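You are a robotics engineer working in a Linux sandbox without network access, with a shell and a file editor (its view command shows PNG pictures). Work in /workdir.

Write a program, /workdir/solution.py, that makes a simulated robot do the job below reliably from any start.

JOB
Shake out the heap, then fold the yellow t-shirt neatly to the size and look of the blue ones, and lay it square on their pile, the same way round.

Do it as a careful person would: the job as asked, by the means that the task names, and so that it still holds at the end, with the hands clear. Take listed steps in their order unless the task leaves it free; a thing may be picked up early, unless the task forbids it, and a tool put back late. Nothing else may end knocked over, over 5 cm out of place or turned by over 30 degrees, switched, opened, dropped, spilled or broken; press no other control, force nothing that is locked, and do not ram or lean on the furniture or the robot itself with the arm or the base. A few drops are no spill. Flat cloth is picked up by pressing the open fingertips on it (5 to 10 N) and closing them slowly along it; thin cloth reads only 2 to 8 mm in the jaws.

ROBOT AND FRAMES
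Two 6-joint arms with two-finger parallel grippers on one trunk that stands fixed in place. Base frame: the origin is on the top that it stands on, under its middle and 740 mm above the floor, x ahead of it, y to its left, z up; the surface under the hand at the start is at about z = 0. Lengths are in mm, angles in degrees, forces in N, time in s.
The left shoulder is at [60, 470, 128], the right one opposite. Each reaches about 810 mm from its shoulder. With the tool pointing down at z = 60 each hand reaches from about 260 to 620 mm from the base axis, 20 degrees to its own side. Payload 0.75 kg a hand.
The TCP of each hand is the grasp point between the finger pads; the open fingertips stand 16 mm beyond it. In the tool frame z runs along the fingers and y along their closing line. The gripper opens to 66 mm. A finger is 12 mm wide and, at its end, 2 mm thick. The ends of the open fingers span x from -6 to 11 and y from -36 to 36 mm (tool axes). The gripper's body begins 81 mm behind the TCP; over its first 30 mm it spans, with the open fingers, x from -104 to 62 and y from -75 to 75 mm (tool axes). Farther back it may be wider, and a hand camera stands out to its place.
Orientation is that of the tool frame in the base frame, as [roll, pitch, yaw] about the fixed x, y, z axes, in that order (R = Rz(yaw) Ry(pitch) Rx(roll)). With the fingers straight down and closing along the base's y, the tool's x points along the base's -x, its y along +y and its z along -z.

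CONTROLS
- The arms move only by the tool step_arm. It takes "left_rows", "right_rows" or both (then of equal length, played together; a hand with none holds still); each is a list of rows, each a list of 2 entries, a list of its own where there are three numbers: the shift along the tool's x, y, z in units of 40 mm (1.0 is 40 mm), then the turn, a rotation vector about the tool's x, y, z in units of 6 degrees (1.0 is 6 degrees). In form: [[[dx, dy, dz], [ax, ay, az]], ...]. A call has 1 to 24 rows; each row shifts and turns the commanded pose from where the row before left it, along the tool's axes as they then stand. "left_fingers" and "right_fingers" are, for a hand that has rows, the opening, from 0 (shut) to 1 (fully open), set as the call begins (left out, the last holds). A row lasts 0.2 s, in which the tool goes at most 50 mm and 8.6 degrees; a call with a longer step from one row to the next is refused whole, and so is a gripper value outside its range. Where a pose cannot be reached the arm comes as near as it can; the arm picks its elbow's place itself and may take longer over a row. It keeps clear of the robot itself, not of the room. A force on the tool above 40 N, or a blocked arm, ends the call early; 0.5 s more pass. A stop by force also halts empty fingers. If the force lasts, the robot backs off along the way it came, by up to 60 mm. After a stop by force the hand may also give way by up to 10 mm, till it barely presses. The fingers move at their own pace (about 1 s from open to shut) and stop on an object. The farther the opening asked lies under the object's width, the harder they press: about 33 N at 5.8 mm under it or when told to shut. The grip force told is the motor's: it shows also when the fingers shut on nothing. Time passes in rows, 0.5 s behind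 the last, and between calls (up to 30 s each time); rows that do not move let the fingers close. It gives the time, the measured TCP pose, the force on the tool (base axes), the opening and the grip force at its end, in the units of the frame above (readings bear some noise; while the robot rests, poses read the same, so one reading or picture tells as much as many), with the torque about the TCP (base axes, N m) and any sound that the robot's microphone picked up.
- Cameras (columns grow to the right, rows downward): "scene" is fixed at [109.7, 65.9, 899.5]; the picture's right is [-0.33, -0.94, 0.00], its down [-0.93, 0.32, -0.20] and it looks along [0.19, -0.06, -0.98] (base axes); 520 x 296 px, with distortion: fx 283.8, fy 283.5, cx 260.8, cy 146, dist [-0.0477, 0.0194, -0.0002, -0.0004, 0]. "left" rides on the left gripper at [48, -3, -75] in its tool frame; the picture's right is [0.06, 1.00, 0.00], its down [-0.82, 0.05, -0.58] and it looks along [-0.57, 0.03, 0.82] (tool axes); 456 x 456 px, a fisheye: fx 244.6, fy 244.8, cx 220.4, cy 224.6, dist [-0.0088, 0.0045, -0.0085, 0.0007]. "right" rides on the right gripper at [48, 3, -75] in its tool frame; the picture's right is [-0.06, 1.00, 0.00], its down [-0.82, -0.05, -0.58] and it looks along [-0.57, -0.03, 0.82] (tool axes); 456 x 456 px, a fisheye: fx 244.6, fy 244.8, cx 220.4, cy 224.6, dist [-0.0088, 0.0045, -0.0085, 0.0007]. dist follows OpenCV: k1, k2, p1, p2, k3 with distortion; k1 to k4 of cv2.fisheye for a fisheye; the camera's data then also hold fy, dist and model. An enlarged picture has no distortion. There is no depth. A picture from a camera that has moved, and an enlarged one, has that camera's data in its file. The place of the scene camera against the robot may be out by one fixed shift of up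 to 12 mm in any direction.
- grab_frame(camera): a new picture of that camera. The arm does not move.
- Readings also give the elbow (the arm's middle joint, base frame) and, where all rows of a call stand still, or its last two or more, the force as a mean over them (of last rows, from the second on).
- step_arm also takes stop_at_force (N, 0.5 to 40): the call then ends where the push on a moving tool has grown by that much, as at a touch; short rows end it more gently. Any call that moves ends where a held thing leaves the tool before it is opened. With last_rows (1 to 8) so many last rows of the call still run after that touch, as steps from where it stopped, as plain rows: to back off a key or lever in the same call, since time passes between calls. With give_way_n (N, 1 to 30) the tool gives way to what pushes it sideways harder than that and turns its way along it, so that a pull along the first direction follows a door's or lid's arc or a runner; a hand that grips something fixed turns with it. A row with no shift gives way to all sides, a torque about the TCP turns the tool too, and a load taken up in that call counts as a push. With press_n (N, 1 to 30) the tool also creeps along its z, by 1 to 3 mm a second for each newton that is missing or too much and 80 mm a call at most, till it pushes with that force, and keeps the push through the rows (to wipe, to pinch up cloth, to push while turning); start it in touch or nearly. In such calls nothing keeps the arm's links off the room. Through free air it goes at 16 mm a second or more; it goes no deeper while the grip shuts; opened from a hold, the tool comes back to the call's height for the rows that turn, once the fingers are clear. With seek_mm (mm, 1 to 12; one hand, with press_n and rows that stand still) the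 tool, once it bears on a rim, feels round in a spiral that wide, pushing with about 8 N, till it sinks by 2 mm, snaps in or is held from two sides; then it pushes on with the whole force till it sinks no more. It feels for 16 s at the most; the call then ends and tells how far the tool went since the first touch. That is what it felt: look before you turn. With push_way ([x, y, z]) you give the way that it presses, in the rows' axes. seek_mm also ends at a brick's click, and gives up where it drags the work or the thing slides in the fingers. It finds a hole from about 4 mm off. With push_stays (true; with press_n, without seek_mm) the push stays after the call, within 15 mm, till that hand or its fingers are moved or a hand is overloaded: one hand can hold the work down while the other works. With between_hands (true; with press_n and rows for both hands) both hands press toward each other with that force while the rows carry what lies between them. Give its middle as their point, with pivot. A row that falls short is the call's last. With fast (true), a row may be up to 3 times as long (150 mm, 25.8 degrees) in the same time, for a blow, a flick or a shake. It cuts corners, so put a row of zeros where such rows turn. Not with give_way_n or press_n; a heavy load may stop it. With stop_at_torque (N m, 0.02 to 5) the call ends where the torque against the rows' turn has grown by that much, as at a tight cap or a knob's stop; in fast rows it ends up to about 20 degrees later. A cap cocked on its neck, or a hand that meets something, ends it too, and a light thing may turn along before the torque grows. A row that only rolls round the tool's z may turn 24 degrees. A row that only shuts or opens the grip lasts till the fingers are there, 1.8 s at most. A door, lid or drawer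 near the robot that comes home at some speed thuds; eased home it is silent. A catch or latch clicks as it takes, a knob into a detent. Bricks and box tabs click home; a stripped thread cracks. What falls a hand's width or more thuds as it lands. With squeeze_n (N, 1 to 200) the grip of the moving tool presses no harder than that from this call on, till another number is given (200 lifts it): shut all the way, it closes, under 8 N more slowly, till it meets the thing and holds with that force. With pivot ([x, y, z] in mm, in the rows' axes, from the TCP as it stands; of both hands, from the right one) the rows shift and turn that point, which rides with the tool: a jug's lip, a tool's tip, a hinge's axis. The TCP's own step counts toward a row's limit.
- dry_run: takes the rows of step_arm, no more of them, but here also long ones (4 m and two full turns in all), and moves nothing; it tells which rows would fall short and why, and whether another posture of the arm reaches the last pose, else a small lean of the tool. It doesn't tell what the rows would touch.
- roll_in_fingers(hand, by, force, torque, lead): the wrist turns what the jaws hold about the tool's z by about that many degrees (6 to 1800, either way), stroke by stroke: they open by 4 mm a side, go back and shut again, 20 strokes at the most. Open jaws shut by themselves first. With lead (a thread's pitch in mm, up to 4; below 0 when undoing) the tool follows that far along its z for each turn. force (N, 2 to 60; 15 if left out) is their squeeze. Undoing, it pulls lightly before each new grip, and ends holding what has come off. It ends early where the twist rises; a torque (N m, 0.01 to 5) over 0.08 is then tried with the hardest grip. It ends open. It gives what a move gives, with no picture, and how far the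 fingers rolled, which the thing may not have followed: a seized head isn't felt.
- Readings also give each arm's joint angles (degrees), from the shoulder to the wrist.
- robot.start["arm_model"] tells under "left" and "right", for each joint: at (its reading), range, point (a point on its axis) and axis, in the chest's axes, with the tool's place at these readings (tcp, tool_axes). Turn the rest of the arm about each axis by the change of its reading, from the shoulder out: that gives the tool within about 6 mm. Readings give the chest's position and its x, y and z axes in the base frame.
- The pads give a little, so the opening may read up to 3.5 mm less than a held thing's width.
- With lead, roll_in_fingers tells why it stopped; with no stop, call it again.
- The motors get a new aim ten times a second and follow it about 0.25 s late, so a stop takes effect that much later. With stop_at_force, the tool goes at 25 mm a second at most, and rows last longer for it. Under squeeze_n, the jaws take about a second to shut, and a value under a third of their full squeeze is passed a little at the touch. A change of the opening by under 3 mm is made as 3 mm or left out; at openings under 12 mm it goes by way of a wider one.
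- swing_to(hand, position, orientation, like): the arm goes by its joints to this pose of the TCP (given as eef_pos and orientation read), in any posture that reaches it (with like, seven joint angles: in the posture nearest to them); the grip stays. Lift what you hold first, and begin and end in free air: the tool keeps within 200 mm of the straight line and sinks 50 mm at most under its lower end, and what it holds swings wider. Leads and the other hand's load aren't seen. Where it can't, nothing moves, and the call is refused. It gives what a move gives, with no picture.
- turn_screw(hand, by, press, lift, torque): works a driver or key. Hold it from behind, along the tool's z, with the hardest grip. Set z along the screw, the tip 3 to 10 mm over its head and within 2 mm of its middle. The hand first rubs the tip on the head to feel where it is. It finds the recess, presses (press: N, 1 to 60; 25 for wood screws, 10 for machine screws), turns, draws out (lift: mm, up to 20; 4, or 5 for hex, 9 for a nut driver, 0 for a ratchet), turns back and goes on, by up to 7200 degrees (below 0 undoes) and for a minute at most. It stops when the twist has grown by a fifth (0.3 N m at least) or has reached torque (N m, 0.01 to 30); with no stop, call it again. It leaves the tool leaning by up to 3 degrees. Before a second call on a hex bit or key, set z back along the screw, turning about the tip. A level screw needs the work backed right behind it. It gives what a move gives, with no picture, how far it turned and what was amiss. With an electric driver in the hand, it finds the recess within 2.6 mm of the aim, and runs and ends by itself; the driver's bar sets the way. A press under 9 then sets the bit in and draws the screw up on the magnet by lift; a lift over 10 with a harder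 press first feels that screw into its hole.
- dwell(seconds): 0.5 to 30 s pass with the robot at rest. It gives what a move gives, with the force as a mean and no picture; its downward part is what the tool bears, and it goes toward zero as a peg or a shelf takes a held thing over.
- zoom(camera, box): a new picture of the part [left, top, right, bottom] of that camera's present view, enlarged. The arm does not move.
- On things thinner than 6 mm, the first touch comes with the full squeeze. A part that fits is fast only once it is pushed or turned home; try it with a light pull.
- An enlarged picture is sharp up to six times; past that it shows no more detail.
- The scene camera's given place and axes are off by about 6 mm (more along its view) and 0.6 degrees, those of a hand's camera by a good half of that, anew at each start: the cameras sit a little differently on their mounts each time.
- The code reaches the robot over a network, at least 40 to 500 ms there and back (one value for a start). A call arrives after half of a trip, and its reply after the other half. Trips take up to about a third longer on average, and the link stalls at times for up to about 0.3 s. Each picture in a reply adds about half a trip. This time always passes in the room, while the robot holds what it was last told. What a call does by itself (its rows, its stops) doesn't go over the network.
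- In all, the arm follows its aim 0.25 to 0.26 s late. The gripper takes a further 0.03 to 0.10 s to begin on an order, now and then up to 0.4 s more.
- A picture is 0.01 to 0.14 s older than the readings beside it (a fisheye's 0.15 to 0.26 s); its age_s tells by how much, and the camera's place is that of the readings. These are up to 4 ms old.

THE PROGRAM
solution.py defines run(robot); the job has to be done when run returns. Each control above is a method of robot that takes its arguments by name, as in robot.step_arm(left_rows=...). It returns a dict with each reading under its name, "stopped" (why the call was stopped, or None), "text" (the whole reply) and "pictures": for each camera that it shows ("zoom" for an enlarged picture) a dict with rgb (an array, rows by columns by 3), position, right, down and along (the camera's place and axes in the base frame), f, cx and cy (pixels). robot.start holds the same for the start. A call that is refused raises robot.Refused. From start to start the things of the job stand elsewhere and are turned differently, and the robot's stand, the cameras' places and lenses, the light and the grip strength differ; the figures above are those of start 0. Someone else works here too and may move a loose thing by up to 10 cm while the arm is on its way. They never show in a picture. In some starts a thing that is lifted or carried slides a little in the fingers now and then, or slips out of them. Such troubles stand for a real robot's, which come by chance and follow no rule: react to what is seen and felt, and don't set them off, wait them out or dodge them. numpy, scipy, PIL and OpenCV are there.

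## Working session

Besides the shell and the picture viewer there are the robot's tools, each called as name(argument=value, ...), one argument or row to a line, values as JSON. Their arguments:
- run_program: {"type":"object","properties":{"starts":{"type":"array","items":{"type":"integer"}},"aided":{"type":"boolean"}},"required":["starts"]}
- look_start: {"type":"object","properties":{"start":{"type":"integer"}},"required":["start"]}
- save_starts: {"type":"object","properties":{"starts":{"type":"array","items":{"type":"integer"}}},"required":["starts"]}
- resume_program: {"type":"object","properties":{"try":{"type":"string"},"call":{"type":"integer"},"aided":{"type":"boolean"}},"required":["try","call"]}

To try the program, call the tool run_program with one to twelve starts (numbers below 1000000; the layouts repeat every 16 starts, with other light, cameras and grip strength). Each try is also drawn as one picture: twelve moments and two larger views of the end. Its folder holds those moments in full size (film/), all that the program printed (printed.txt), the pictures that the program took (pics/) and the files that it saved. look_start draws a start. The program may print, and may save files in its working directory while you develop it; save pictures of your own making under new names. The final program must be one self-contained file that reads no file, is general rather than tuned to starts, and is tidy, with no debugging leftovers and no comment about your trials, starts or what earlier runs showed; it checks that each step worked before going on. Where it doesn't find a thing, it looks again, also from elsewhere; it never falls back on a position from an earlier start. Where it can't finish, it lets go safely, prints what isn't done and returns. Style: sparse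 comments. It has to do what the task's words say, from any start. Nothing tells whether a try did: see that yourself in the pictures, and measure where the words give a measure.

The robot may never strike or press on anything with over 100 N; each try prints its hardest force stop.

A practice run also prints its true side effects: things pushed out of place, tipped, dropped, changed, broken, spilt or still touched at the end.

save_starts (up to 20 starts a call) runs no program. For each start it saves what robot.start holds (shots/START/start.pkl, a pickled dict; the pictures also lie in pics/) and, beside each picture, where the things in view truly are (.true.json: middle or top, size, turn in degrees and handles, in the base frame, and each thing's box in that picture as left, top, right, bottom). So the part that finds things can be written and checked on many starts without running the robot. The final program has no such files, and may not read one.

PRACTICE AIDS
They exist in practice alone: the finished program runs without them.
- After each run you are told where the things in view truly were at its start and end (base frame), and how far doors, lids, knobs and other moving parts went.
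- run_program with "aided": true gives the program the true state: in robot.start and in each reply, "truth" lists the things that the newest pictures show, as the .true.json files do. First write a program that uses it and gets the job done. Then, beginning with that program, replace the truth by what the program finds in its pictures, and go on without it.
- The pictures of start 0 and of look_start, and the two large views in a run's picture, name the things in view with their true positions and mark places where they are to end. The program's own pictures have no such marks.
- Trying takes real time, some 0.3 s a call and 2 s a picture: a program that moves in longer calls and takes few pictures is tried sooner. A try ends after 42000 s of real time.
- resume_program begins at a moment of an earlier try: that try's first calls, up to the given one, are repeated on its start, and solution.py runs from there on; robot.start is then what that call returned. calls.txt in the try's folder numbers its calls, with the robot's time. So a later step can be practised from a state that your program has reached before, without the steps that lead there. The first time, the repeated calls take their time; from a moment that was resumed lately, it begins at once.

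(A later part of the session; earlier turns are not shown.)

View /workdir/tmp/m.png

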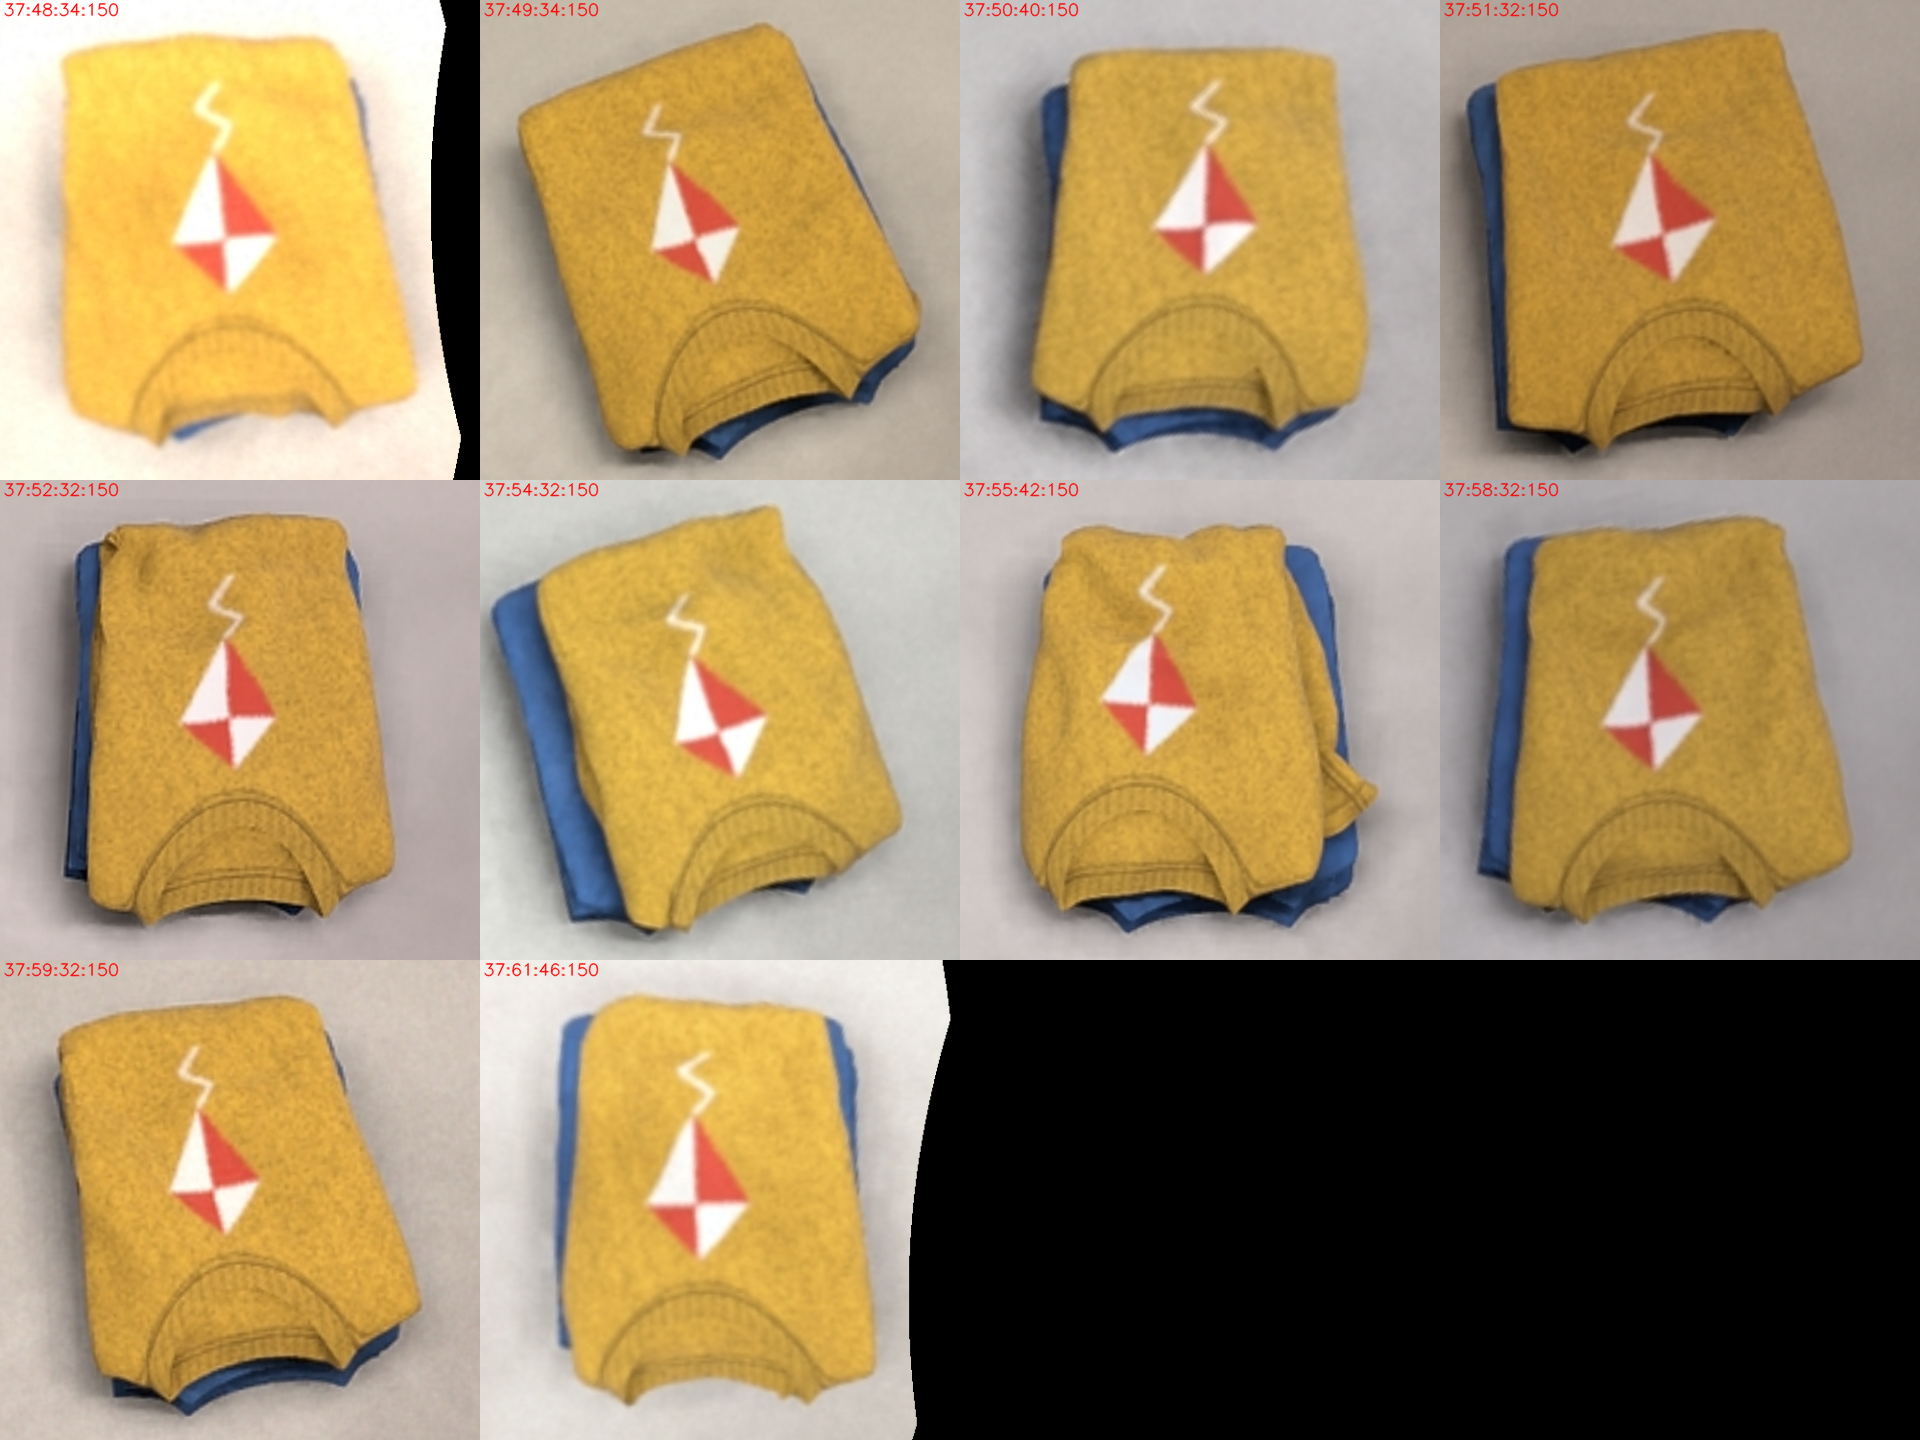

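```bash
cd /workdir; wc -l src/*; cat src/a_head.py src/b_arms.py
```

```text
   42 src/a_head.py
  170 src/b_arms.py
  104 src/c_view.py
  116 src/d_shirt.py
   60 src/d_tpile.py
  236 src/e_hands.py
  159 src/e_open.py
   80 src/f_fold.py
  170 src/g_stack.py
   82 src/h_job.py
 1219 total
"""Shake out a heaped yellow t-shirt, fold it like the blue ones and lay it on their pile.

Lengths are in mm and angles in degrees, in the base frame. Places of a hand are those of its fingertips.
"""
import cv2
import numpy as np
from scipy import ndimage, optimize, stats
from scipy.spatial.transform import Rotation

HANDS = ("left", "right")
SIDES = {"left": 1, "right": -1}
TIME_LIMIT = 1000.0


class Setback(Exception):
    """A step did not work; the hands let go and the robot looks again."""


class Miss(Setback):
    """A grip did not come about, and the shirt lies undisturbed."""


def unit(v):
    v = np.asarray(v, float)
    return v / (np.linalg.norm(v) + 1e-9)


def heading(v):
    return np.degrees(np.arctan2(v[1], v[0]))


def along(angle):
    return np.array([np.cos(np.radians(angle)), np.sin(np.radians(angle))])


def wrap(angle, period=360.0):
    return (angle + period / 2) % period - period / 2


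def distance(a, b):
    return float(np.linalg.norm(np.asarray(a)[:2] - np.asarray(b)[:2]))


# ---------------------------------------------------------------- arms

SHOULDER = {"left": np.array([60.0, 470.0, 128.0]), "right": np.array([60.0, -470.0, 128.0])}
UPPER_ARM, FOREARM, WRIST_TO_TIP, TCP_TO_TIP = 306.0, 300.0, 216.0, 16.0
LONGEST_SPAN = 588.0
ROW_TURN, ROLL_RANGE = 8.2, 167.0
UPRIGHT = dict.fromkeys(HANDS, (0.0, 0.0))
PARK = {"left": (270.0, 500.0, 170.0), "right": (270.0, -500.0, 210.0)}


def bearing(hand, tips):
    d = np.asarray(tips, float)[..., :2] - SHOULDER[hand][:2]
    return np.degrees(np.arctan2(d[..., 1], d[..., 0]))


def free_yaw(hand, place, angle):
    """The angle as a yaw within the wrist's range at that place."""
    return float(bearing(hand, place) + wrap(angle - bearing(hand, place)))


def tool_axis(leans):
    """The fingers' direction for a lean: a level vector that points where the tips point, its length in degrees."""
    angle = np.linalg.norm(leans, axis=-1, keepdims=True) + 1e-9
    return np.concatenate([leans / angle * np.sin(np.radians(angle)), -np.cos(np.radians(angle))], axis=-1)


def posture(hand, tips, axis):
    """Shoulder-to-wrist length, the upper arm's rise and the forearm's direction for these fingertips."""
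    wrist = tips - SHOULDER[hand] - WRIST_TO_TIP * axis
    out, span = np.linalg.norm(wrist[..., :2], axis=-1), np.linalg.norm(wrist, axis=-1)
    cosine = (UPPER_ARM ** 2 + span ** 2 - FOREARM ** 2) / (2 * UPPER_ARM * span)
    rise = np.arctan2(wrist[..., 2], out) + np.arccos(np.clip(cosine, -1, 1))
    elbow = UPPER_ARM * np.concatenate([wrist[..., :2] * (np.cos(rise) / out)[..., None], np.sin(rise)[..., None]], -1)
    return span, np.degrees(rise), (wrist - elbow) / FOREARM


def reaching_leans(hand, tips, wanted=(0.0, 0.0)):
    """The wanted leans, with as much outward lean added as each place needs; NaN where none reaches it."""
    tips = np.atleast_2d(tips)
    leans = np.reshape(wanted, (-1, 1, 2)) + np.arange(131.0)[:, None] * along(bearing(hand, tips)).T[:, None]
    axis = tool_axis(leans)
    span, rise, forearm = posture(hand, tips[:, None], axis)
    ok = (span < LONGEST_SPAN) & (rise > 13) & (np.sum(forearm * axis, axis=-1) > -0.45)
    return np.where(ok.any(1)[:, None], leans[np.arange(len(tips)), ok.argmax(1)], np.nan)


def tool_poses(hand, tips, leans, yaws, twists):
    """TCP places and tool rotations for rows of fingertip places, leans, yaws and small extra turns."""
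    out, toward, axis = bearing(hand, tips), np.degrees(np.arctan2(leans[:, 1], leans[:, 0])), tool_axis(leans)

    def turned(yaw):
        return Rotation.from_euler("ZYZ", np.c_[toward, 180 - np.linalg.norm(leans, axis=1), toward - yaw], degrees=True)

    hinge, closing = np.cross(posture(hand, tips, axis)[2], axis), turned(out).apply([0, 1, 0])
    roll = np.degrees(np.arctan2(np.sum(np.cross(hinge, closing) * axis, axis=1), np.sum(hinge * closing, axis=1)))
    middle = out + np.clip(wrap(roll, 180), -60, 60)
    turns = Rotation.from_rotvec(twists) * turned(np.clip(yaws, middle - ROLL_RANGE, middle + ROLL_RANGE))
    return tips - turns.apply([0, 0, TCP_TO_TIP]), turns


class Arms:
    """Moves the fingertips along ways given in the scene camera's frame."""

    def __init__(self, robot):
        self.robot = robot
        self.readings = dict(robot.start)
        self.offset = {h: np.zeros(3) for h in HANDS}
        self.command = {h: self.pose(h) for h in HANDS}
        self.yaw = {h: heading(-self.pose(h)[1].apply([1, 0, 0])) for h in HANDS}
        self.lean = {h: np.zeros(2) for h in HANDS}

    def pose(self, hand):
        return (np.array(self.readings[hand + "_eef_pos"], float),
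                Rotation.from_euler("xyz", self.readings[hand + "_orientation"], degrees=True))

    def tip(self, hand, commanded=False):
        tcp, turn = self.command[hand] if commanded else self.pose(hand)
        return tcp + turn.apply([0, 0, TCP_TO_TIP]) - self.offset[hand]

    def lag(self, hand):
        """How far the soft joints leave the fingertips behind their command."""
        return self.tip(hand, True) - self.tip(hand)

    def width(self, hand):
        return self.readings[hand + "_grip_width"]

    def clock(self):
        return self.readings["time_s"]

    def play(self, poses, fingers=None, **options):
        count = len(next(iter(poses.values())))
        for first in range(0, count, 24):
            call = dict(options)
            for hand, path in poses.items():
                call[hand + "_rows"] = [self._row(hand, *pose) for pose in path[first:first + 24]]
                if fingers is not None:
                    call[hand + "_fingers"] = fingers
            try:
                reply = self.robot.step_arm(**call)
            except self.robot.Refused as refusal:
                reply = {"stopped": f"refused: {refusal}"}
            self.readings.update(reply)
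            trouble = reply["stopped"] or next((k for k in reply if "out of reach" in k), None)
            for hand in poses:
                if trouble or "press_n" in options or np.linalg.norm(self.lag(hand)) > 40:
                    self.command[hand] = self.pose(hand)
            if trouble:
                raise Setback(trouble)

    def _row(self, hand, tcp, turn):
        last_tcp, last_turn = self.command[hand]
        self.command[hand] = (tcp, turn)
        return [(last_turn.inv().apply(tcp - last_tcp) / 40).tolist(),
                ((last_turn.inv() * turn).as_rotvec(degrees=True) / 6).tolist()]

    def stay(self, hands, rows=1, fingers=None, **options):
        self.play({h: [self.command[h]] * rows for h in hands}, fingers, **options)

    def move(self, ways, yaws=None, fingers=None, pace=48.0, rest=0, leans=None, **options):
        """Take each hand through its list of places, in step, turning it to its yaw on the way."""
        ways = {h: np.vstack([self.tip(h, True), way]) + self.offset[h] for h, way in ways.items()}
        legs = np.max([np.linalg.norm(np.diff(way, axis=0), axis=1) for way in ways.values()], axis=0)
        knots = np.r_[0, np.cumsum(legs + 0.01)]
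        share = np.linspace(0, 1, int(knots[-1] / 6) + 20)
        tracks, effort = {}, 1e-6
        for hand, way in ways.items():
            tips = np.stack([np.interp(share * knots[-1], knots, column) for column in way.T], axis=1)
            out = tips[:, :2] - SHOULDER[hand][:2]
            nearest = np.interp(tips[:, 2:], (0, 120, 260), (202, 175, 130))
            tips[:, :2] += out * np.maximum(nearest / np.linalg.norm(out, axis=1, keepdims=True) - 1, 0)
            tips[0] = way[0]
            wanted = np.asarray((leans or self.lean)[hand], float)
            lean = reaching_leans(hand, tips, self.lean[hand] + np.outer(share, wanted - self.lean[hand]))
            beyond = np.isnan(lean[:, 0])
            if beyond[len(beyond) // 4:].any():
                raise Setback(f"the {hand} hand cannot reach {way[-1].round()}")
            lean[beyond] = lean[~beyond][0]
            yaw = self.yaw[hand] + share * ((yaws or self.yaw)[hand] - self.yaw[hand])
            first = tool_poses(hand, tips[:1], lean[:1], yaw[:1], np.zeros((1, 3)))[1][0]
            twists = np.outer(1 - share, (self.command[hand][1] * first.inv()).as_rotvec())
            tracks[hand] = np.c_[tips, lean, yaw, twists]
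            tcps, turns = tool_poses(hand, tips, lean, yaw, twists)
            effort = np.maximum(effort, np.linalg.norm(np.diff(tcps, axis=0), axis=1) / pace)
            effort = np.maximum(effort, np.degrees((turns[:-1].inv() * turns[1:]).magnitude()) / ROW_TURN)
        effort = np.r_[0, np.cumsum(effort)]
        marks = np.r_[np.linspace(0, effort[-1], int(effort[-1]) + 2)[1:], [effort[-1]] * rest]
        poses = {}
        for hand, track in tracks.items():
            rows = np.stack([np.interp(marks, effort, column) for column in track.T], axis=1)
            tcps, turns = tool_poses(hand, rows[:, :3], rows[:, 3:5], rows[:, 5], rows[:, 6:])
            poses[hand] = [(tcps[i], turns[i]) for i in range(len(marks))]
            self.yaw[hand] = rows[-1, 5]
            self.lean[hand] = np.asarray((leans or self.lean)[hand], float)
        self.play(poses, fingers, **options)

    def shake(self, hands, stroke):
        swings = (0.8, 1.0, 0.2, 0.0, 0.8, 1.0, 0.2, 0.0, 0.0)
        self.play({h: [(self.command[h][0] + k * np.asarray(stroke), self.command[h][1]) for k in swings]
                   for h in hands}, fast=True)

    def park(self, hands=HANDS):
        ways = {}
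        for hand in hands:
            x, y, z = self.tip(hand)
            if distance((x, y), PARK[hand]) > 30:
                ways[hand] = [(x, y, max(z, 110)), PARK[hand]]
        if ways:
            self.move(ways, {"left": -30.0, "right": 30.0}, leans=UPRIGHT)
```

```bash
cd /workdir; cat src/c_view.py src/d_shirt.py
```

```text
# ---------------------------------------------------------------- pictures

CELL = 2.0
WORK_AREA = (-20, 580, -320, 500)


def around(place, half):
    return place[0] - half, place[0] + half, place[1] - half, place[1] + half


def project(picture, points):
    """Pixels of base-frame points, and whether each lies in the picture."""
    d = np.asarray(points, float) - np.asarray(picture["position"])
    x, y, z = (d @ np.asarray(picture[axis]) for axis in ("right", "down", "along"))
    k = picture.get("dist")
    if picture.get("model") == "fisheye":
        r = np.hypot(x, y) + 1e-9
        angle = np.arctan2(r, z)
        scale = angle * np.polyval([*k[::-1], 1], angle ** 2) / r
        u, v, seen = x * scale, y * scale, angle < 0.98
    else:
        u, v = x / np.maximum(z, 1), y / np.maximum(z, 1)
        r2 = u * u + v * v
        seen = r2 < 2.5
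        if k is not None and len(k):
            scale = 1 + k[0] * r2 + k[1] * r2 ** 2 + k[4] * r2 ** 3
            u, v = (u * scale + 2 * k[2] * u * v + k[3] * (r2 + 2 * u * u),
                    v * scale + k[2] * (r2 + 2 * v * v) + 2 * k[3] * u * v)
    u, v = u * picture["f"] + picture["cx"], v * picture.get("fy", picture["f"]) + picture["cy"]
    rows, columns = picture["rgb"].shape[:2]
    return u, v, seen & (u > 1) & (v > 1) & (u < columns - 2) & (v < rows - 2)


def largest_part(mask):
    labels, count = ndimage.label(mask)
    if not count:
        return mask
    return ndimage.binary_fill_holes(labels == np.bincount(labels[mask]).argmax())


def paint(polygons, shape, origin, cell):
    image = np.zeros(shape, "u1")
    for polygon in polygons:
        cv2.fillPoly(image, [((polygon - origin) / cell * 16)[:, ::-1].round().astype("i4")], 1, shift=4)
    return image > 0


def overlap(a, b):
    return np.count_nonzero(a & b) / max(np.count_nonzero(a | b), 1)


def climb(score, values, steps, rounds):
    """The best score near the given values, and the values that give it."""
    simplex = np.asarray(values, float) + np.vstack([np.zeros(len(steps)), np.diag(steps)])
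    found = optimize.minimize(lambda v: -score(v), simplex[0], method="Nelder-Mead",
                              options={"initial_simplex": simplex, "maxfev": rounds})
    return -found.fun, found.x


class TopView:
    """A picture laid onto a level plane; cell (i, j) lies at origin + CELL * (i, j)."""

    def __init__(self, picture, area=WORK_AREA, height=4.0):
        self.origin = np.array([area[0], area[2]], float)
        self.camera, self.height = np.asarray(picture["position"], float), height
        x, y = np.meshgrid(np.arange(area[0], area[1], CELL), np.arange(area[2], area[3], CELL), indexing="ij")
        self.places = np.stack([x, y], axis=-1)
        self.points = np.dstack([x, y, np.full_like(x, height)])
        u, v, self.seen = project(picture, self.points)
        self.rgb = cv2.remap(picture["rgb"], u.astype("f4"), v.astype("f4"), cv2.INTER_LINEAR)
        self.rgb[~self.seen] = 0

    def colour(self, hues, saturation):
        hue, sat, value = cv2.split(cv2.cvtColor(cv2.GaussianBlur(self.rgb, (3, 3), 0), cv2.COLOR_RGB2HSV))
        return (hue >= hues[0]) & (hue <= hues[1]) & (sat > saturation) & (value > 35) & self.seen

    def yellow(self):
        return largest_part(self.colour((13, 32), 112) | self.red())

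    def red(self):
        return self.colour((0, 8), 110) | self.colour((172, 180), 110)

    def blue(self):
        return largest_part(self.colour((98, 118), 75))

    def shown_at(self, places, height):
        """Where places at another height show in this view."""
        return self.camera[:2] + (places - self.camera[:2]) * (self.camera[2] - self.height) / (self.camera[2] - height)

    def at(self, image, places, outside=0.0):
        cells = (np.asarray(places, float) - self.origin) / CELL
        return ndimage.map_coordinates(image.astype("f4"), np.moveaxis(cells, -1, 0), order=1, cval=outside)


def view_past_fingers(picture, tcp, turn, area, height):
    """The top view from a hand's camera, without what the fingers hide."""
    view = TopView(picture, area, height)
    camera = turn.inv().apply(np.asarray(picture["position"]) - tcp)
    rays = (view.points - tcp) @ turn.as_matrix() - camera
    x, y, _ = np.moveaxis(camera + rays * (TCP_TO_TIP - camera[2]) / np.maximum(rays[..., 2:], 1), -1, 0)
    view.seen &= x > 15 - 0.3 * np.maximum(np.abs(y) - 30, 0)
    return view


# ---------------------------------------------------------------- the shirt's shape

# Half of the flat shirt's outline as (across, down from the collar's tips).
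HALF = np.array([(0, 16), (30, 11), (52, 0), (74, 18), (132, 45), (190, 80), (242, 120), (201, 188), (160, 180),
                 (157, 437)], float)
OUTLINE = np.vstack([HALF[1:], HALF[::-1] * (-1, 1)])
SLEEVE_TIP, HEM_CORNER, PRINT = HALF[6], HALF[9], np.array([0.0, 110.0])


def clip_polygon(polygon, heights):
    """The part of a polygon whose corners' heights are below zero."""
    after, next_heights = np.roll(polygon, -1, axis=0), np.roll(heights, -1)
    cuts = polygon + (after - polygon) * (heights / (heights - next_heights + 1e-9))[:, None]
    keep = np.stack([heights <= 0, heights * next_heights < 0], axis=1)
    return np.stack([polygon, cuts], axis=1)[keep]


class Lie:
    """How the shirt lies: the place and heading of its middle, and one straight fold or none."""

    MIDDLE = np.array([0.0, 220.0])

    def __init__(self, x, y, angle, fold_angle, fold_distance):
        self.values = np.array([x, y, angle, fold_angle, fold_distance])
        self.middle = self.values[:2]
        self.across, self.down = along(angle - 90), along(angle)
        self.normal = along(fold_angle)
        self.far = 1 if self.across[0] > 0 else -1
        self.fit = 0.0

    def beyond_fold(self, points):
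        return (np.asarray(points, float) - self.MIDDLE) @ self.normal - self.values[4]

    def place(self, points):
        """Where points of the flat shirt lie on the table."""
        points = np.asarray(points, float)
        folded = points - self.MIDDLE - 2 * np.maximum(self.beyond_fold(points), 0)[..., None] * self.normal
        return self.middle + folded @ np.array([self.across, self.down])

    def locate(self, places):
        """Where places on the table lie on the shirt's unfolded part."""
        return (np.asarray(places, float) - self.middle) @ np.array([self.across, self.down]).T + self.MIDDLE

    def is_clear(self, point):
        """Whether no distant part of the shirt lies over or under this point."""
        beyond = self.beyond_fold(point)
        twin = point - 2 * beyond * self.normal
        return abs(beyond) < 40 or cv2.pointPolygonTest(OUTLINE.astype("f4"), twin.tolist(), True) < -8

    def parts(self):
        heights = self.beyond_fold(OUTLINE)
        return [self.place(p) for p in (clip_polygon(OUTLINE, heights), clip_polygon(OUTLINE, -heights)) if len(p) > 2]


def fit_lie(view, cloth):
    """The lie whose outline covers the seen cloth best; its fit is the shared area over the joint one."""
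    centre = view.places[cloth].mean(0)

    def refine(values, step, rounds):
        real, seen = cloth[::step, ::step], view.seen[::step, ::step]
        return climb(lambda v: overlap(paint(Lie(*v).parts(), real.shape, view.origin, CELL * step) & seen, real),
                     values, np.array([14, 14, 5, 6, 12]) * step / 3, rounds)

    folds = [(a, d) for a in range(0, 360, 12) for d in (0, 25, 50, 80, 110, 140)] + [(0, 400)]
    angles = np.arange(0, 360, 8)
    turns = np.array([(along(a - 90), along(a)) for a in angles])
    known = ndimage.uniform_filter(np.where(view.seen, cloth, 0.5), 5)
    guesses = []
    for fold in folds:
        points = np.argwhere(paint(Lie(0, 0, 90, *fold).parts(), (56, 56), -420, 15)) * 15.0 - 420
        middle = points.mean(0)
        shared = view.at(known, centre + (points - middle) @ turns).sum(1) * 15 ** 2
        best = shared.argmax()
        joint = len(points) * 15 ** 2 + cloth.sum() * CELL ** 2 - shared[best]
        guesses.append((shared[best] / joint, [*centre - middle @ turns[best], angles[best], *fold]))

    ranked = sorted(guesses, key=lambda g: -g[0])[:14]
    ranked = sorted((refine(v, 3, 110) for _, v in ranked), key=lambda g: -g[0])[:3]
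    fit, values = max((refine(v, 1, 160) for _, v in ranked), key=lambda g: g[0])
    lie = Lie(*values)
    lie.fit = fit
    return lie


class Band:
    """The partly folded shirt, measured from its outline; its way leads from the collar to the other end."""

    def __init__(self, points, way):
        self.points, self.way = points, way
        for _ in range(2):
            self.way = unit(self.middle(self.length() - 45) - self.middle(70))

    def length(self):
        return np.ptp(self.points @ self.way)

    def sides(self, depth, span=20):
        """Both side edges at a depth from the collar's tips."""
        down, across = self.points @ self.way, along(heading(self.way) + 90)
        near = np.abs(down - down.min() - depth) < span
        if not near.any():
            raise Setback("the shirt is not folded into a band")
        return self.way * (down.min() + depth) + np.outer(np.percentile(self.points[near] @ across, (1, 99)), across)

    def middle(self, depth):
        return self.sides(depth).mean(0)

    def width(self, depth):
        return distance(*self.sides(depth)) + 4

    def bulge(self):
        """How far anything sticks out beyond the straight run of either side."""
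        depths = np.arange(55, self.length() - 25, 8)
        edges = np.array([self.sides(d, 5) for d in depths]) @ along(heading(self.way) + 90) * (-1, 1)
        rests = [edge - stats.theilslopes(edge, depths)[0] * depths for edge in edges.T]
        return max(rest.max() - np.median(rest) for rest in rests)
```

```bash
cd /workdir; cat src/d_tpile.py src/e_hands.py
```

```text
# ---------------------------------------------------------------- the pile's shape

PILE_LENGTH, PILE_WIDTH, PILE_HEIGHT = 229.0, 189.0, 42.0
PACKET_TOP = PILE_HEIGHT + 18
PILE_AREA = (60, 560, -640, 80)
# Half of a folded blue shirt's outline as (ahead of its middle, to the side); the collar is at the back.
PILE_HALF = np.array([(-98, 0), (-102, 28), (-114, 48), (-100, 64), (-94, 82), (-70, 89), (95, 86), (108, 72),
                      (111, 0)], float)
PILE_OUTLINE = np.vstack([PILE_HALF, PILE_HALF[::-1] * (1, -1)])
# The ways in which the pile can be pushed, against its heading, and how far from its middle the fingers then touch it.
PUSH_REACH = {0: 112.0, 90: 98.0, 180: 115.0, 270: 99.0}
RUN_UP = 55.0


class Pile:
    """Where the pile lies; it heads from its collar to its fold."""

    def __init__(self, x, y, angle):
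        self.middle, self.angle = np.array([x, y]), angle
        self.ahead, self.side = along(angle), along(angle + 90)
        self.fit = self.share_seen = 0.0

    def place(self, points):
        return self.middle + np.asarray(points, float) @ np.array([self.ahead, self.side])

    def locate(self, places):
        return (np.asarray(places, float) - self.middle) @ np.array([self.ahead, self.side]).T

    def gap(self, place):
        """How far a place lies outside the pile; below zero within it."""
        return -cv2.pointPolygonTest(PILE_OUTLINE.astype("f4"), self.locate(place).tolist(), True)

    def silhouette(self, view, cover=None):
        """What the pile hides in a view; the cover is the outline of a shirt on top of it."""
        layers = [view.shown_at(self.place(PILE_OUTLINE), height) for height in (6, 21, PILE_HEIGHT - 8)]
        if cover is not None:
            layers.append(view.shown_at(self.place(cover), PACKET_TOP))
        return paint(layers, view.seen.shape, view.origin, CELL)

    def pushed(self, way, length, turn):
        return Pile(*self.middle + length * along(self.angle + way + turn / 2), self.angle + turn)


def fit_pile(view, angles, cover=None):
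    """The pile whose silhouette matches the view best; its fit is 0 where too little of it shows."""
    mask = view.blue() if cover is None else view.blue() | view.yellow()
    if mask.sum() * CELL ** 2 < 6000:
        return Pile(0, 0, 0)
    x, y = view.places[mask].mean(0)

    def score(values):
        return overlap(Pile(*values).silhouette(view, cover) & view.seen, mask)

    rough = [climb(score, (x, y, angle), (20, 20, 12), 60) for angle in angles]
    fit, values = climb(score, max(rough, key=lambda r: r[0] + 0.03 * along(r[1][2])[0])[1], (4, 4, 3), 120)
    pile = Pile(*values[:2], wrap(values[2]))
    pile.fit, pile.share_seen = fit, view.seen[pile.silhouette(view, cover)].mean()
    return pile


# ---------------------------------------------------------------- handling cloth

OPENING = 0.6
PRESS, LIGHT_PRESS = 6.0, 3.0
HOVER = 34.0
MAST_CLEARANCE = 165.0


def grip_yaw(hand, place, wanted):
    """The yaw nearest to the wanted one at which both fingertips lie level and the hand clears the mast."""
    out = float(bearing(hand, place))
    if not np.linalg.norm(reaching_leans(hand, [*place, 8.0])) < 4:
        return out
    if np.linalg.norm(place) < MAST_CLEARANCE:
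        wanted = heading(place) + wrap(wanted - heading(place), 180)
        return out + np.clip(wrap(wanted - out), -150, 150)
    return out + wrap(wanted - out, 180)


class Grip:
    """Where the open fingertips come down, how the hand stands and sweeps, and the least thickness that it must get."""

    def __init__(self, place, yaw, lean, sweep, least):
        self.place, self.yaw, self.lean, self.sweep, self.least = place, yaw, lean, sweep, least


def ridge(hand, place, way, least=1.4):
    """A grip that pinches up a ridge of cloth, along the way if the hand can turn so."""
    return Grip(place, grip_yaw(hand, place, way), np.zeros(2), np.zeros(2), least)


def scoop(hand, edge, inward, yaw, lean, opening=OPENING, least=1.4):
    """A grip on all layers at an edge: the outer finger comes down beside them and sweeps in beneath."""
    half = 33 * opening
    place = edge + inward * (half - 14)
    outward = along(yaw) * np.sign(along(yaw) @ along(bearing(hand, place)))
    leans = lean + np.outer(np.arange(55), outward)
    lacking = np.linalg.norm(reaching_leans(hand, [(*place, 14)] * len(leans), leans) - leans, axis=1)
    return Grip(place, free_yaw(hand, place, yaw), leans[np.argmax(lacking < 0.5)], inward * half, least)


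def register(seen_by_hand, scene, cloth, place):
    """The shift that, with a slight turn, lays the hand's view on the scene camera's, and how well they then agree."""
    span = 20
    weight = np.exp(-np.sum((seen_by_hand.places - place) ** 2, axis=-1) / (2 * 65.0 ** 2)) * seen_by_hand.seen
    patch = (np.where(seen_by_hand.yellow(), 1, -1) * weight).astype("f4")
    cells = np.moveaxis(np.indices(np.add(patch.shape, 2 * span)), 0, -1) - span
    shifts = CELL * cells[:2 * span + 1, :2 * span + 1]
    matches = []
    for turn in range(-9, 10):
        axes = np.array([along(turn), along(turn + 90)])
        known = scene.at(np.where(cloth, 1, -1) * scene.seen, place + (seen_by_hand.origin + CELL * cells - place) @ axes)
        shared = cv2.matchTemplate(known, patch, cv2.TM_CCORR)
        possible = cv2.matchTemplate(np.abs(known), np.abs(patch), cv2.TM_CCORR)
        score = shared - 0.9 * possible - 0.06 * np.sum(shifts ** 2, axis=-1) - 0.5 * turn ** 2
        best = np.unravel_index(score.argmax(), score.shape)
        matches.append((score[best], shifts[best] @ axes, shared[best] / (possible[best] + 1)))
    return max(matches, key=lambda match: match[0])[1:]


def has_moved(before, after):
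    """Whether a mask now covers much that lay well outside it."""
    return np.count_nonzero(after & (ndimage.distance_transform_edt(~before) * CELL > 10)) * CELL ** 2 > 1200


class Handler:
    """Looks at the shirt, pinches it and lets it go."""

    def __init__(self, robot):
        self.robot = robot
        self.arms = Arms(robot)
        self.scene = self.cloth = self.pile = None
        self.misses = 0
        self.whole = robot.grab_frame(camera="scene")["pictures"]["scene"]
        for hand in HANDS:
            self.arms.offset[hand][2] = 3.0

    def scene_view(self, area=WORK_AREA, height=4.0):
        """The top view from an enlarged scene picture of the area."""
        u, v, _ = project(self.whole, [(x, y, height) for x in area[:2] for y in area[2:]])
        rows, columns = self.whole["rgb"].shape[:2]
        box = np.clip([u.min(), v.min(), u.max(), v.max()], 0, [columns, rows] * 2).astype(int).tolist()
        return TopView(self.robot.zoom(camera="scene", box=box)["pictures"]["zoom"], area, height)

    def hand_view(self, hand, area, height):
        picture = dict(self.robot.grab_frame(camera=hand)["pictures"][hand])
        picture["position"] = np.asarray(picture["position"]) - self.arms.offset[hand]
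        tcp, turn = self.arms.pose(hand)
        return view_past_fingers(picture, tcp - self.arms.offset[hand], turn, area, height)

    def view_from_above(self, hand, place, yaw, area, height):
        self.arms.move({hand: [(*place, 350)]}, {hand: yaw}, leans=UPRIGHT, rest=2)
        view = self.hand_view(hand, area, height)
        self.arms.park([hand])
        return view

    def wide_view(self, hand, place, area, height):
        """The scene camera's top view, completed by what a hand sees from high above a place."""
        extra = self.view_from_above(hand, place, 0.0, area, height)
        view = self.scene_view(area, height)
        view.rgb[~view.seen] = extra.rgb[~view.seen]
        view.seen |= extra.seen
        return view

    def look(self, height=4.0, area=WORK_AREA):
        """Find the yellow shirt; gives the places that it covers."""
        self.scene = self.scene_view(area, height)
        for place in ((250, 250), (420, 300)):
            if self.scene.yellow().sum() * CELL ** 2 < 9000 and self.arms.width("left") > 12:
                self.scene = self.wide_view("left", place, area, height)
        self.cloth = self.scene.yellow()
        if self.cloth.sum() * CELL ** 2 < 6000:
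            raise Setback("the yellow shirt is not in sight")
        return self.scene.places[self.cloth]

    def complete(self, outlines):
        """Take the shirt to lie within these outlines wherever the scene camera cannot see."""
        self.cloth |= paint(outlines, self.cloth.shape, self.scene.origin, CELL) & ~self.scene.seen
        self.scene.seen[:] = True
        return self.scene.places[self.cloth]

    def inside(self, place, depth=17.0):
        """The place that lies so deep in the cloth from its outline nearest to the given place."""
        points = self.scene.places[self.cloth]
        edge = points[np.linalg.norm(points - place, axis=1).argmin()]
        return edge + depth * unit(points[np.linalg.norm(points - edge, axis=1) < 45].mean(0) - edge)

    def edge_along(self, start, way):
        """Where a line from a place in the cloth first leaves it."""
        steps = np.arange(300.0)
        return start + way * steps[np.argmin(self.scene.at(self.cloth, start + np.outer(steps, way)) > 0.5)]

    def can_pinch(self, hand, place):
        return (205 < distance(place, SHOULDER[hand]) < 700 and np.linalg.norm(place) > 115 and 60 < place[0] < 490
                and self.pile.gap(place) > 50)

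    def sight(self, hand, place, height):
        """Correct the hand's offset by what its camera sees around the place."""
        view = self.hand_view(hand, around(place, 130), height)
        shift, agreement = register(view, self.scene, self.cloth, place)
        log("sight", hand, place.round(), shift, round(agreement, 3), self.arms.offset[hand].round(1), view=view)
        if agreement < 0.9 or np.linalg.norm(shift) > 14:
            if has_moved(self.cloth, self.scene_view(height=self.scene.height).yellow()):
                raise Miss("the shirt has been moved")
        if agreement > 0.85:
            self.arms.offset[hand][:2] -= shift

    def pinch(self, grips, opening=OPENING, floor=0.0, height=0.0, travel=100.0):
        """Take hold of cloth of some height on a firm floor, each hand with its grip."""
        arms, ways = self.arms, {}
        for hand, grip in grips.items():
            beyond = grip.place + 20 * along(grip.yaw)
            x, y, z = arms.tip(hand)
            ways[hand] = [(x, y, max(z, floor + travel - 30)), (*beyond, floor + travel),
                          (*beyond, floor + height + HOVER)]
        arms.move(ways, {h: grip.yaw for h, grip in grips.items()}, opening, rest=1,
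                  leans={h: grip.lean for h, grip in grips.items()})
        for hand, grip in grips.items():
            self.sight(hand, grip.place, floor + height + 4)
        aims = {h: grip.place + arms.lag(h)[:2] for h, grip in grips.items()}
        arms.move({h: [(*aim, floor + height + 24), (*aim, floor + height / 2 + 9)] for h, aim in aims.items()}, pace=14)
        self.touch_down(grips)
        scoops = {h: grip.sweep for h, grip in grips.items() if grip.sweep.any()}
        ridges = {h: grip.sweep for h, grip in grips.items() if h not in scoops}
        if not floor:
            for hand in ridges:
                arms.offset[hand][2] += np.clip(arms.tip(hand)[2], -8, 8) / 2
        if scoops:
            self.close(scoops, 0.0, LIGHT_PRESS)
        if ridges:
            self.close(ridges, 0.11, PRESS)
            arms.stay(ridges, 2, 0.0)
        for hand, grip in grips.items():
            if not self.holds(hand) or (arms.width(hand) < grip.least and self.misses < 2):
                raise Miss(f"the {hand} hand has not got all the cloth")

    def touch_down(self, hands):
        arms = self.arms
        for rows in (4, 3, 3, 4):
            before = {h: arms.tip(h)[2] for h in hands}
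            arms.stay(hands, rows, press_n=PRESS)
            if all(arms.readings[h + "_force"][2] > PRESS + 2 or before[h] - arms.tip(h)[2] < 2 for h in hands):
                return

    def close(self, sweeps, opening, push):
        arms = self.arms
        try:
            arms.play({h: [(arms.command[h][0] + np.r_[sweep * part, 0], arms.command[h][1])
                           for part in (0.3, 0.6, 0.85, 1, 1)] for h, sweep in sweeps.items()}, opening, press_n=push)
        except Setback:
            arms.stay(sweeps, 4, 0.0)

    def holds(self, hand):
        return 0.6 < self.arms.width(hand) < 14

    def check_hold(self, hands):
        for hand in hands:
            if not self.holds(hand):
                raise Setback(f"the {hand} hand has lost the cloth")

    def release(self, sweeps, opening):
        """Let go and brush the held edge flat."""
        self.check_hold(sweeps)
        self.arms.stay(sweeps, 2, opening)
        tips = {h: self.arms.tip(h, True) + (*sweep, 2) for h, sweep in sweeps.items()}
        self.arms.move({h: [tip, tip + (*np.multiply(sweeps[h], 0.3), 45)] for h, tip in tips.items()}, pace=30)

    def let_go(self, hands=HANDS):
        """Set down on the table whatever the hands hold, open them and draw them back."""
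        arms = self.arms
        for _ in range(4):
            try:
                tips = {h: arms.tip(h) for h in hands if self.holds(h)}
                if any(tip[2] > 90 or tip[0] > 490 for tip in tips.values()):
                    arms.park([h for h in hands if h not in tips])
                    shift = (290, 60) - np.mean(list(tips.values()), axis=0)[:2]
                    arms.move({h: [(*tip[:2] + shift, z) for z in (max(tip[2], 200), 70)] for h, tip in tips.items()})
                arms.stay(hands, 2, OPENING)
                return arms.park(hands)
            except Setback as trouble:
                print("While letting go:", trouble)

    def persist(self, step, hands=HANDS):
        """Carry out a step, anew where its grip misses."""
        try:
            for self.misses in range(4):
                try:
                    return step()
                except Miss as miss:
                    print("Gripping again:", miss); log("SETBACK", miss)
                    self.let_go(hands)
        finally:
            self.misses = 0
        raise Setback("the grip keeps missing")
```

```bash
cd /workdir; cat src/e_open.py
```

```text
# ---------------------------------------------------------------- opening the shirt out

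# Points of the shirt's outline, each with the way that the outline faces there.
SHOULDER_SEAM = ((138, 49), (0.5, -0.87))
MID_SLEEVE = ((190, 80), (0.55, -0.83))
HEM_TIP = (HEM_CORNER, (0.71, 0.71))
# The lines by which the shirt is held: along its side, and along a side's fold.
SIDE_LINE = np.array([(130, 64), (145, 425)], float)
FOLD_LINE = np.array([(95, 45), (73, 423)], float)


class Opener(Handler):
    """Shakes the heap out and lays the shirt face down, collar to the left, its near side folded in."""

    def open_out(self):
        lays_in_a_row = 0
        for _ in range(9):
            lie = self.lie()
            flat = lie.fit > 0.935 and self.far_side_is_flat(lie)
            face_up = self.shows_print(lie)
            log("lie", lie.values.round(), round(lie.fit, 3), flat, face_up, self.robot.blues(), view=self.scene, marks=lie.parts()); self.robot.tell()
            if flat and not face_up and np.abs(lie.beyond_fold(FOLD_LINE * (-lie.far, 1))).max() < 17:
                return lie
            if self.arms.clock() > TIME_LIMIT:
                break
            grips = self.side_grips(lie) if lie.fit > 0.78 and lays_in_a_row < 4 else None
            try:
                if flat and face_up:
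                    self.lay_by_fold(lie)
                elif grips:
                    self.lay_by(grips, SIDE_LINE, 262, shake=lie.fit < 0.935)
                else:
                    self.shake_out(lie)
                lays_in_a_row = lays_in_a_row + 1 if grips else 0
            except Setback as trouble:
                print("Looking again:", trouble); log("SETBACK", trouble)
                self.let_go()
        raise Setback("the shirt does not lie open")

    def lie(self):
        self.look()
        lie = fit_lie(self.scene, self.cloth)
        if lie.fit > 0.85:
            self.complete(lie.parts())
        return lie

    def shows_print(self, lie):
        near = np.linalg.norm(self.scene.places - lie.place(PRINT), axis=-1) < 65
        return np.count_nonzero(self.scene.red() & self.cloth & near) * CELL ** 2 > 60

    @staticmethod
    def far_side_is_flat(lie):
        points = np.array([(-40, 10), (-40, 437), SLEEVE_TIP, HEM_CORNER]) * (lie.far, 1)
        return lie.down[1] < -0.9 and lie.beyond_fold(points).max() < 8

    def find(self, lie, feature, sign):
        """Where to pinch a feature on one side of the shirt, or None where it does not lie free."""
        point, outward = np.multiply(feature, (sign, 1))
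        place = lie.place(point)
        outward = unit(lie.place(point + outward) - place)
        steps = self.scene.places[self.cloth] - place
        steps = steps[np.linalg.norm(steps, axis=1) < 70]
        if not len(steps) or not lie.is_clear(point):
            return None
        step = steps[(steps @ outward - (steps @ along(heading(outward) + 90)) ** 2 / 70).argmax()]
        return self.inside(place + step) if np.linalg.norm(step) < 58 else None

    def side_grips(self, lie):
        """A shoulder for the left hand and the hem's corner below it for the right, or None."""
        for sign in sorted((1, -1), key=lambda s: -lie.place(SIDE_LINE * (s, 1))[:, 0].sum()):
            grips = {"left": self.find(lie, SHOULDER_SEAM, sign), "right": self.find(lie, HEM_TIP, sign)}
            if all(place is not None and self.can_pinch(h, place) for h, place in grips.items()):
                arm_lines = [np.linspace(SHOULDER[h][:2], grips[h], 20) for h in HANDS]
                if np.linalg.norm(arm_lines[0][:, None] - arm_lines[1], axis=-1).min() > 200:
                    return grips
        return None

    def protrusion(self):
        """The tip of what sticks out farthest from the bulk of the cloth, within the left hand's reach."""
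        bulk = ndimage.distance_transform_edt(self.cloth) * CELL
        out = ndimage.distance_transform_edt(bulk < min(45, 0.8 * bulk.max()))[self.cloth]
        for tip in self.scene.places[self.cloth][np.argsort(-out)][::10]:
            if self.can_pinch("left", tip):
                return self.inside(tip)
        raise Setback("the shirt lies out of reach")

    def shake_out(self, lie):
        """Hang the shirt from a sleeve, then from there and its farthest corner, and lay it down."""
        sleeves = [self.find(lie, MID_SLEEVE, sign) for sign in (1, -1)] if lie.fit > 0.78 else []
        sleeves = [place for place in sleeves if place is not None and self.can_pinch("left", place)]
        self.trail(max(sleeves, key=lambda place: place[0]) if sleeves else self.protrusion())
        span = self.persist(self.take_far_end, ["right"])
        if span:
            slant = np.clip((span - 400) * 1.4, 0, 130)
            self.spread({"left": (110 + slant, np.sqrt(span ** 2 - slant ** 2) - 120), "right": (110, -120)},
                        {"left": -60.0, "right": 70.0}, shake=True)
        else:
            self.let_go()

    def trail(self, place, floor=0.0, height=0.0):
        """Hang the shirt from one place, shake it and draw it out straight; the left hand keeps hold."""
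        arms = self.arms
        centre = self.scene.places[self.cloth].mean(0)
        self.pinch({"left": ridge("left", place, heading(place - centre))}, floor=floor, height=height, travel=140)
        arms.move({"left": [(*place, floor + 130), (230, -60, 420), (190, -115, 540)]}, {"left": -78.0})
        arms.shake(["left"], (130, 40, -25))
        arms.move({"left": [(260, 70, 380), (330, 260, 170), (390, 390, 70), (425, 470, 35)]}, {"left": -20.0})
        self.check_hold(["left"])

    def take_far_end(self):
        """Pinch the trailed shirt's free end; gives the span between the hands, or 0 where it is still bunched."""
        points, held = self.look(), self.arms.tip("left")[:2]
        end = self.inside(points[np.linalg.norm(points - held, axis=1).argmax()])
        log("rope", end.round(), round(distance(held, end)), view=self.scene, marks=[end]); self.robot.tell()
        if distance(held, end) < 370 or not self.can_pinch("right", end):
            return 0
        self.pinch({"right": ridge("right", end, heading(held - end))})
        return min(distance(held, end), 505)

    def lay_by_fold(self, lie):
        """Turn the shirt face down by its far fold line, so that the side beyond it falls onto the back."""
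        top, hem = lie.place(FOLD_LINE * (lie.far, 1))
        places = {"left": self.edge_along(top + 25 * lie.down, -lie.down) + 17 * lie.down,
                  "right": self.edge_along(hem - 25 * lie.down, lie.down) - 15 * lie.down}
        if self.pile.gap(places["right"]) < 45:
            return self.shake_out(lie)
        self.lay_by(places, FOLD_LINE, 246, shake=False, least=2.6)

    def lay_by(self, places, line, middle, shake, least=1.4):
        """Hold the shirt by a line from shoulder to hem and lay it out with its middle at that distance ahead."""
        top, hem = places["left"], places["right"]
        log("lay", top.round(), hem.round(), round(distance(top, hem)), view=self.scene, marks=[top, hem])
        self.pinch({h: ridge(h, place, heading(hem - top), least) for h, place in places.items()})
        span = np.clip(distance(top, hem) - distance(*line), 0, 12) + line[1, 1] - line[0, 1] - 4
        end = np.clip(self.pile.place(PILE_OUTLINE)[:, 1].max() + 74, -165, -90)
        ends = {"left": np.array([middle - line[0, 0], end + span]), "right": np.array([middle - line[1, 0], end])}
        turn = wrap(heading(ends["right"] - ends["left"]) - heading(hem - top))
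        self.spread(ends, {h: self.arms.yaw[h] + turn for h in HANDS}, shake)

    def spread(self, ends, yaws, shake):
        """Hang the shirt between the hands, beyond the table's edge, and draw it back over the edge to the ends."""
        arms = self.arms
        rise, near = (ends["right"][0] - ends["left"][0]) / 2, (ends["right"][0] + ends["left"][0]) / 2

        def way(*stations):
            return {h: [(x + (ends[h][0] - near) * (1 - up), ends[h][1], z + sign * rise * up)
                        for x, z, up in stations] for h, sign in SIDES.items()}

        lift = way((440, 300, 0.7), (490, 430, 1))
        arms.move({h: [arms.tip(h) + (0, 0, 70)] + lift[h] for h in HANDS}, yaws)
        if shake:
            arms.shake(HANDS, (-120, 0, -20))
        self.check_hold(HANDS)
        arms.move(way((600, 380, 1), (610, 270, 1), (540, 170, 0.7), (near + 190, 75, 0.2), (near + 60, 25, 0),
                      (near, 11, 0)))
        self.release(dict.fromkeys(HANDS, (-22, 0)), 0.35)
        arms.park()
```

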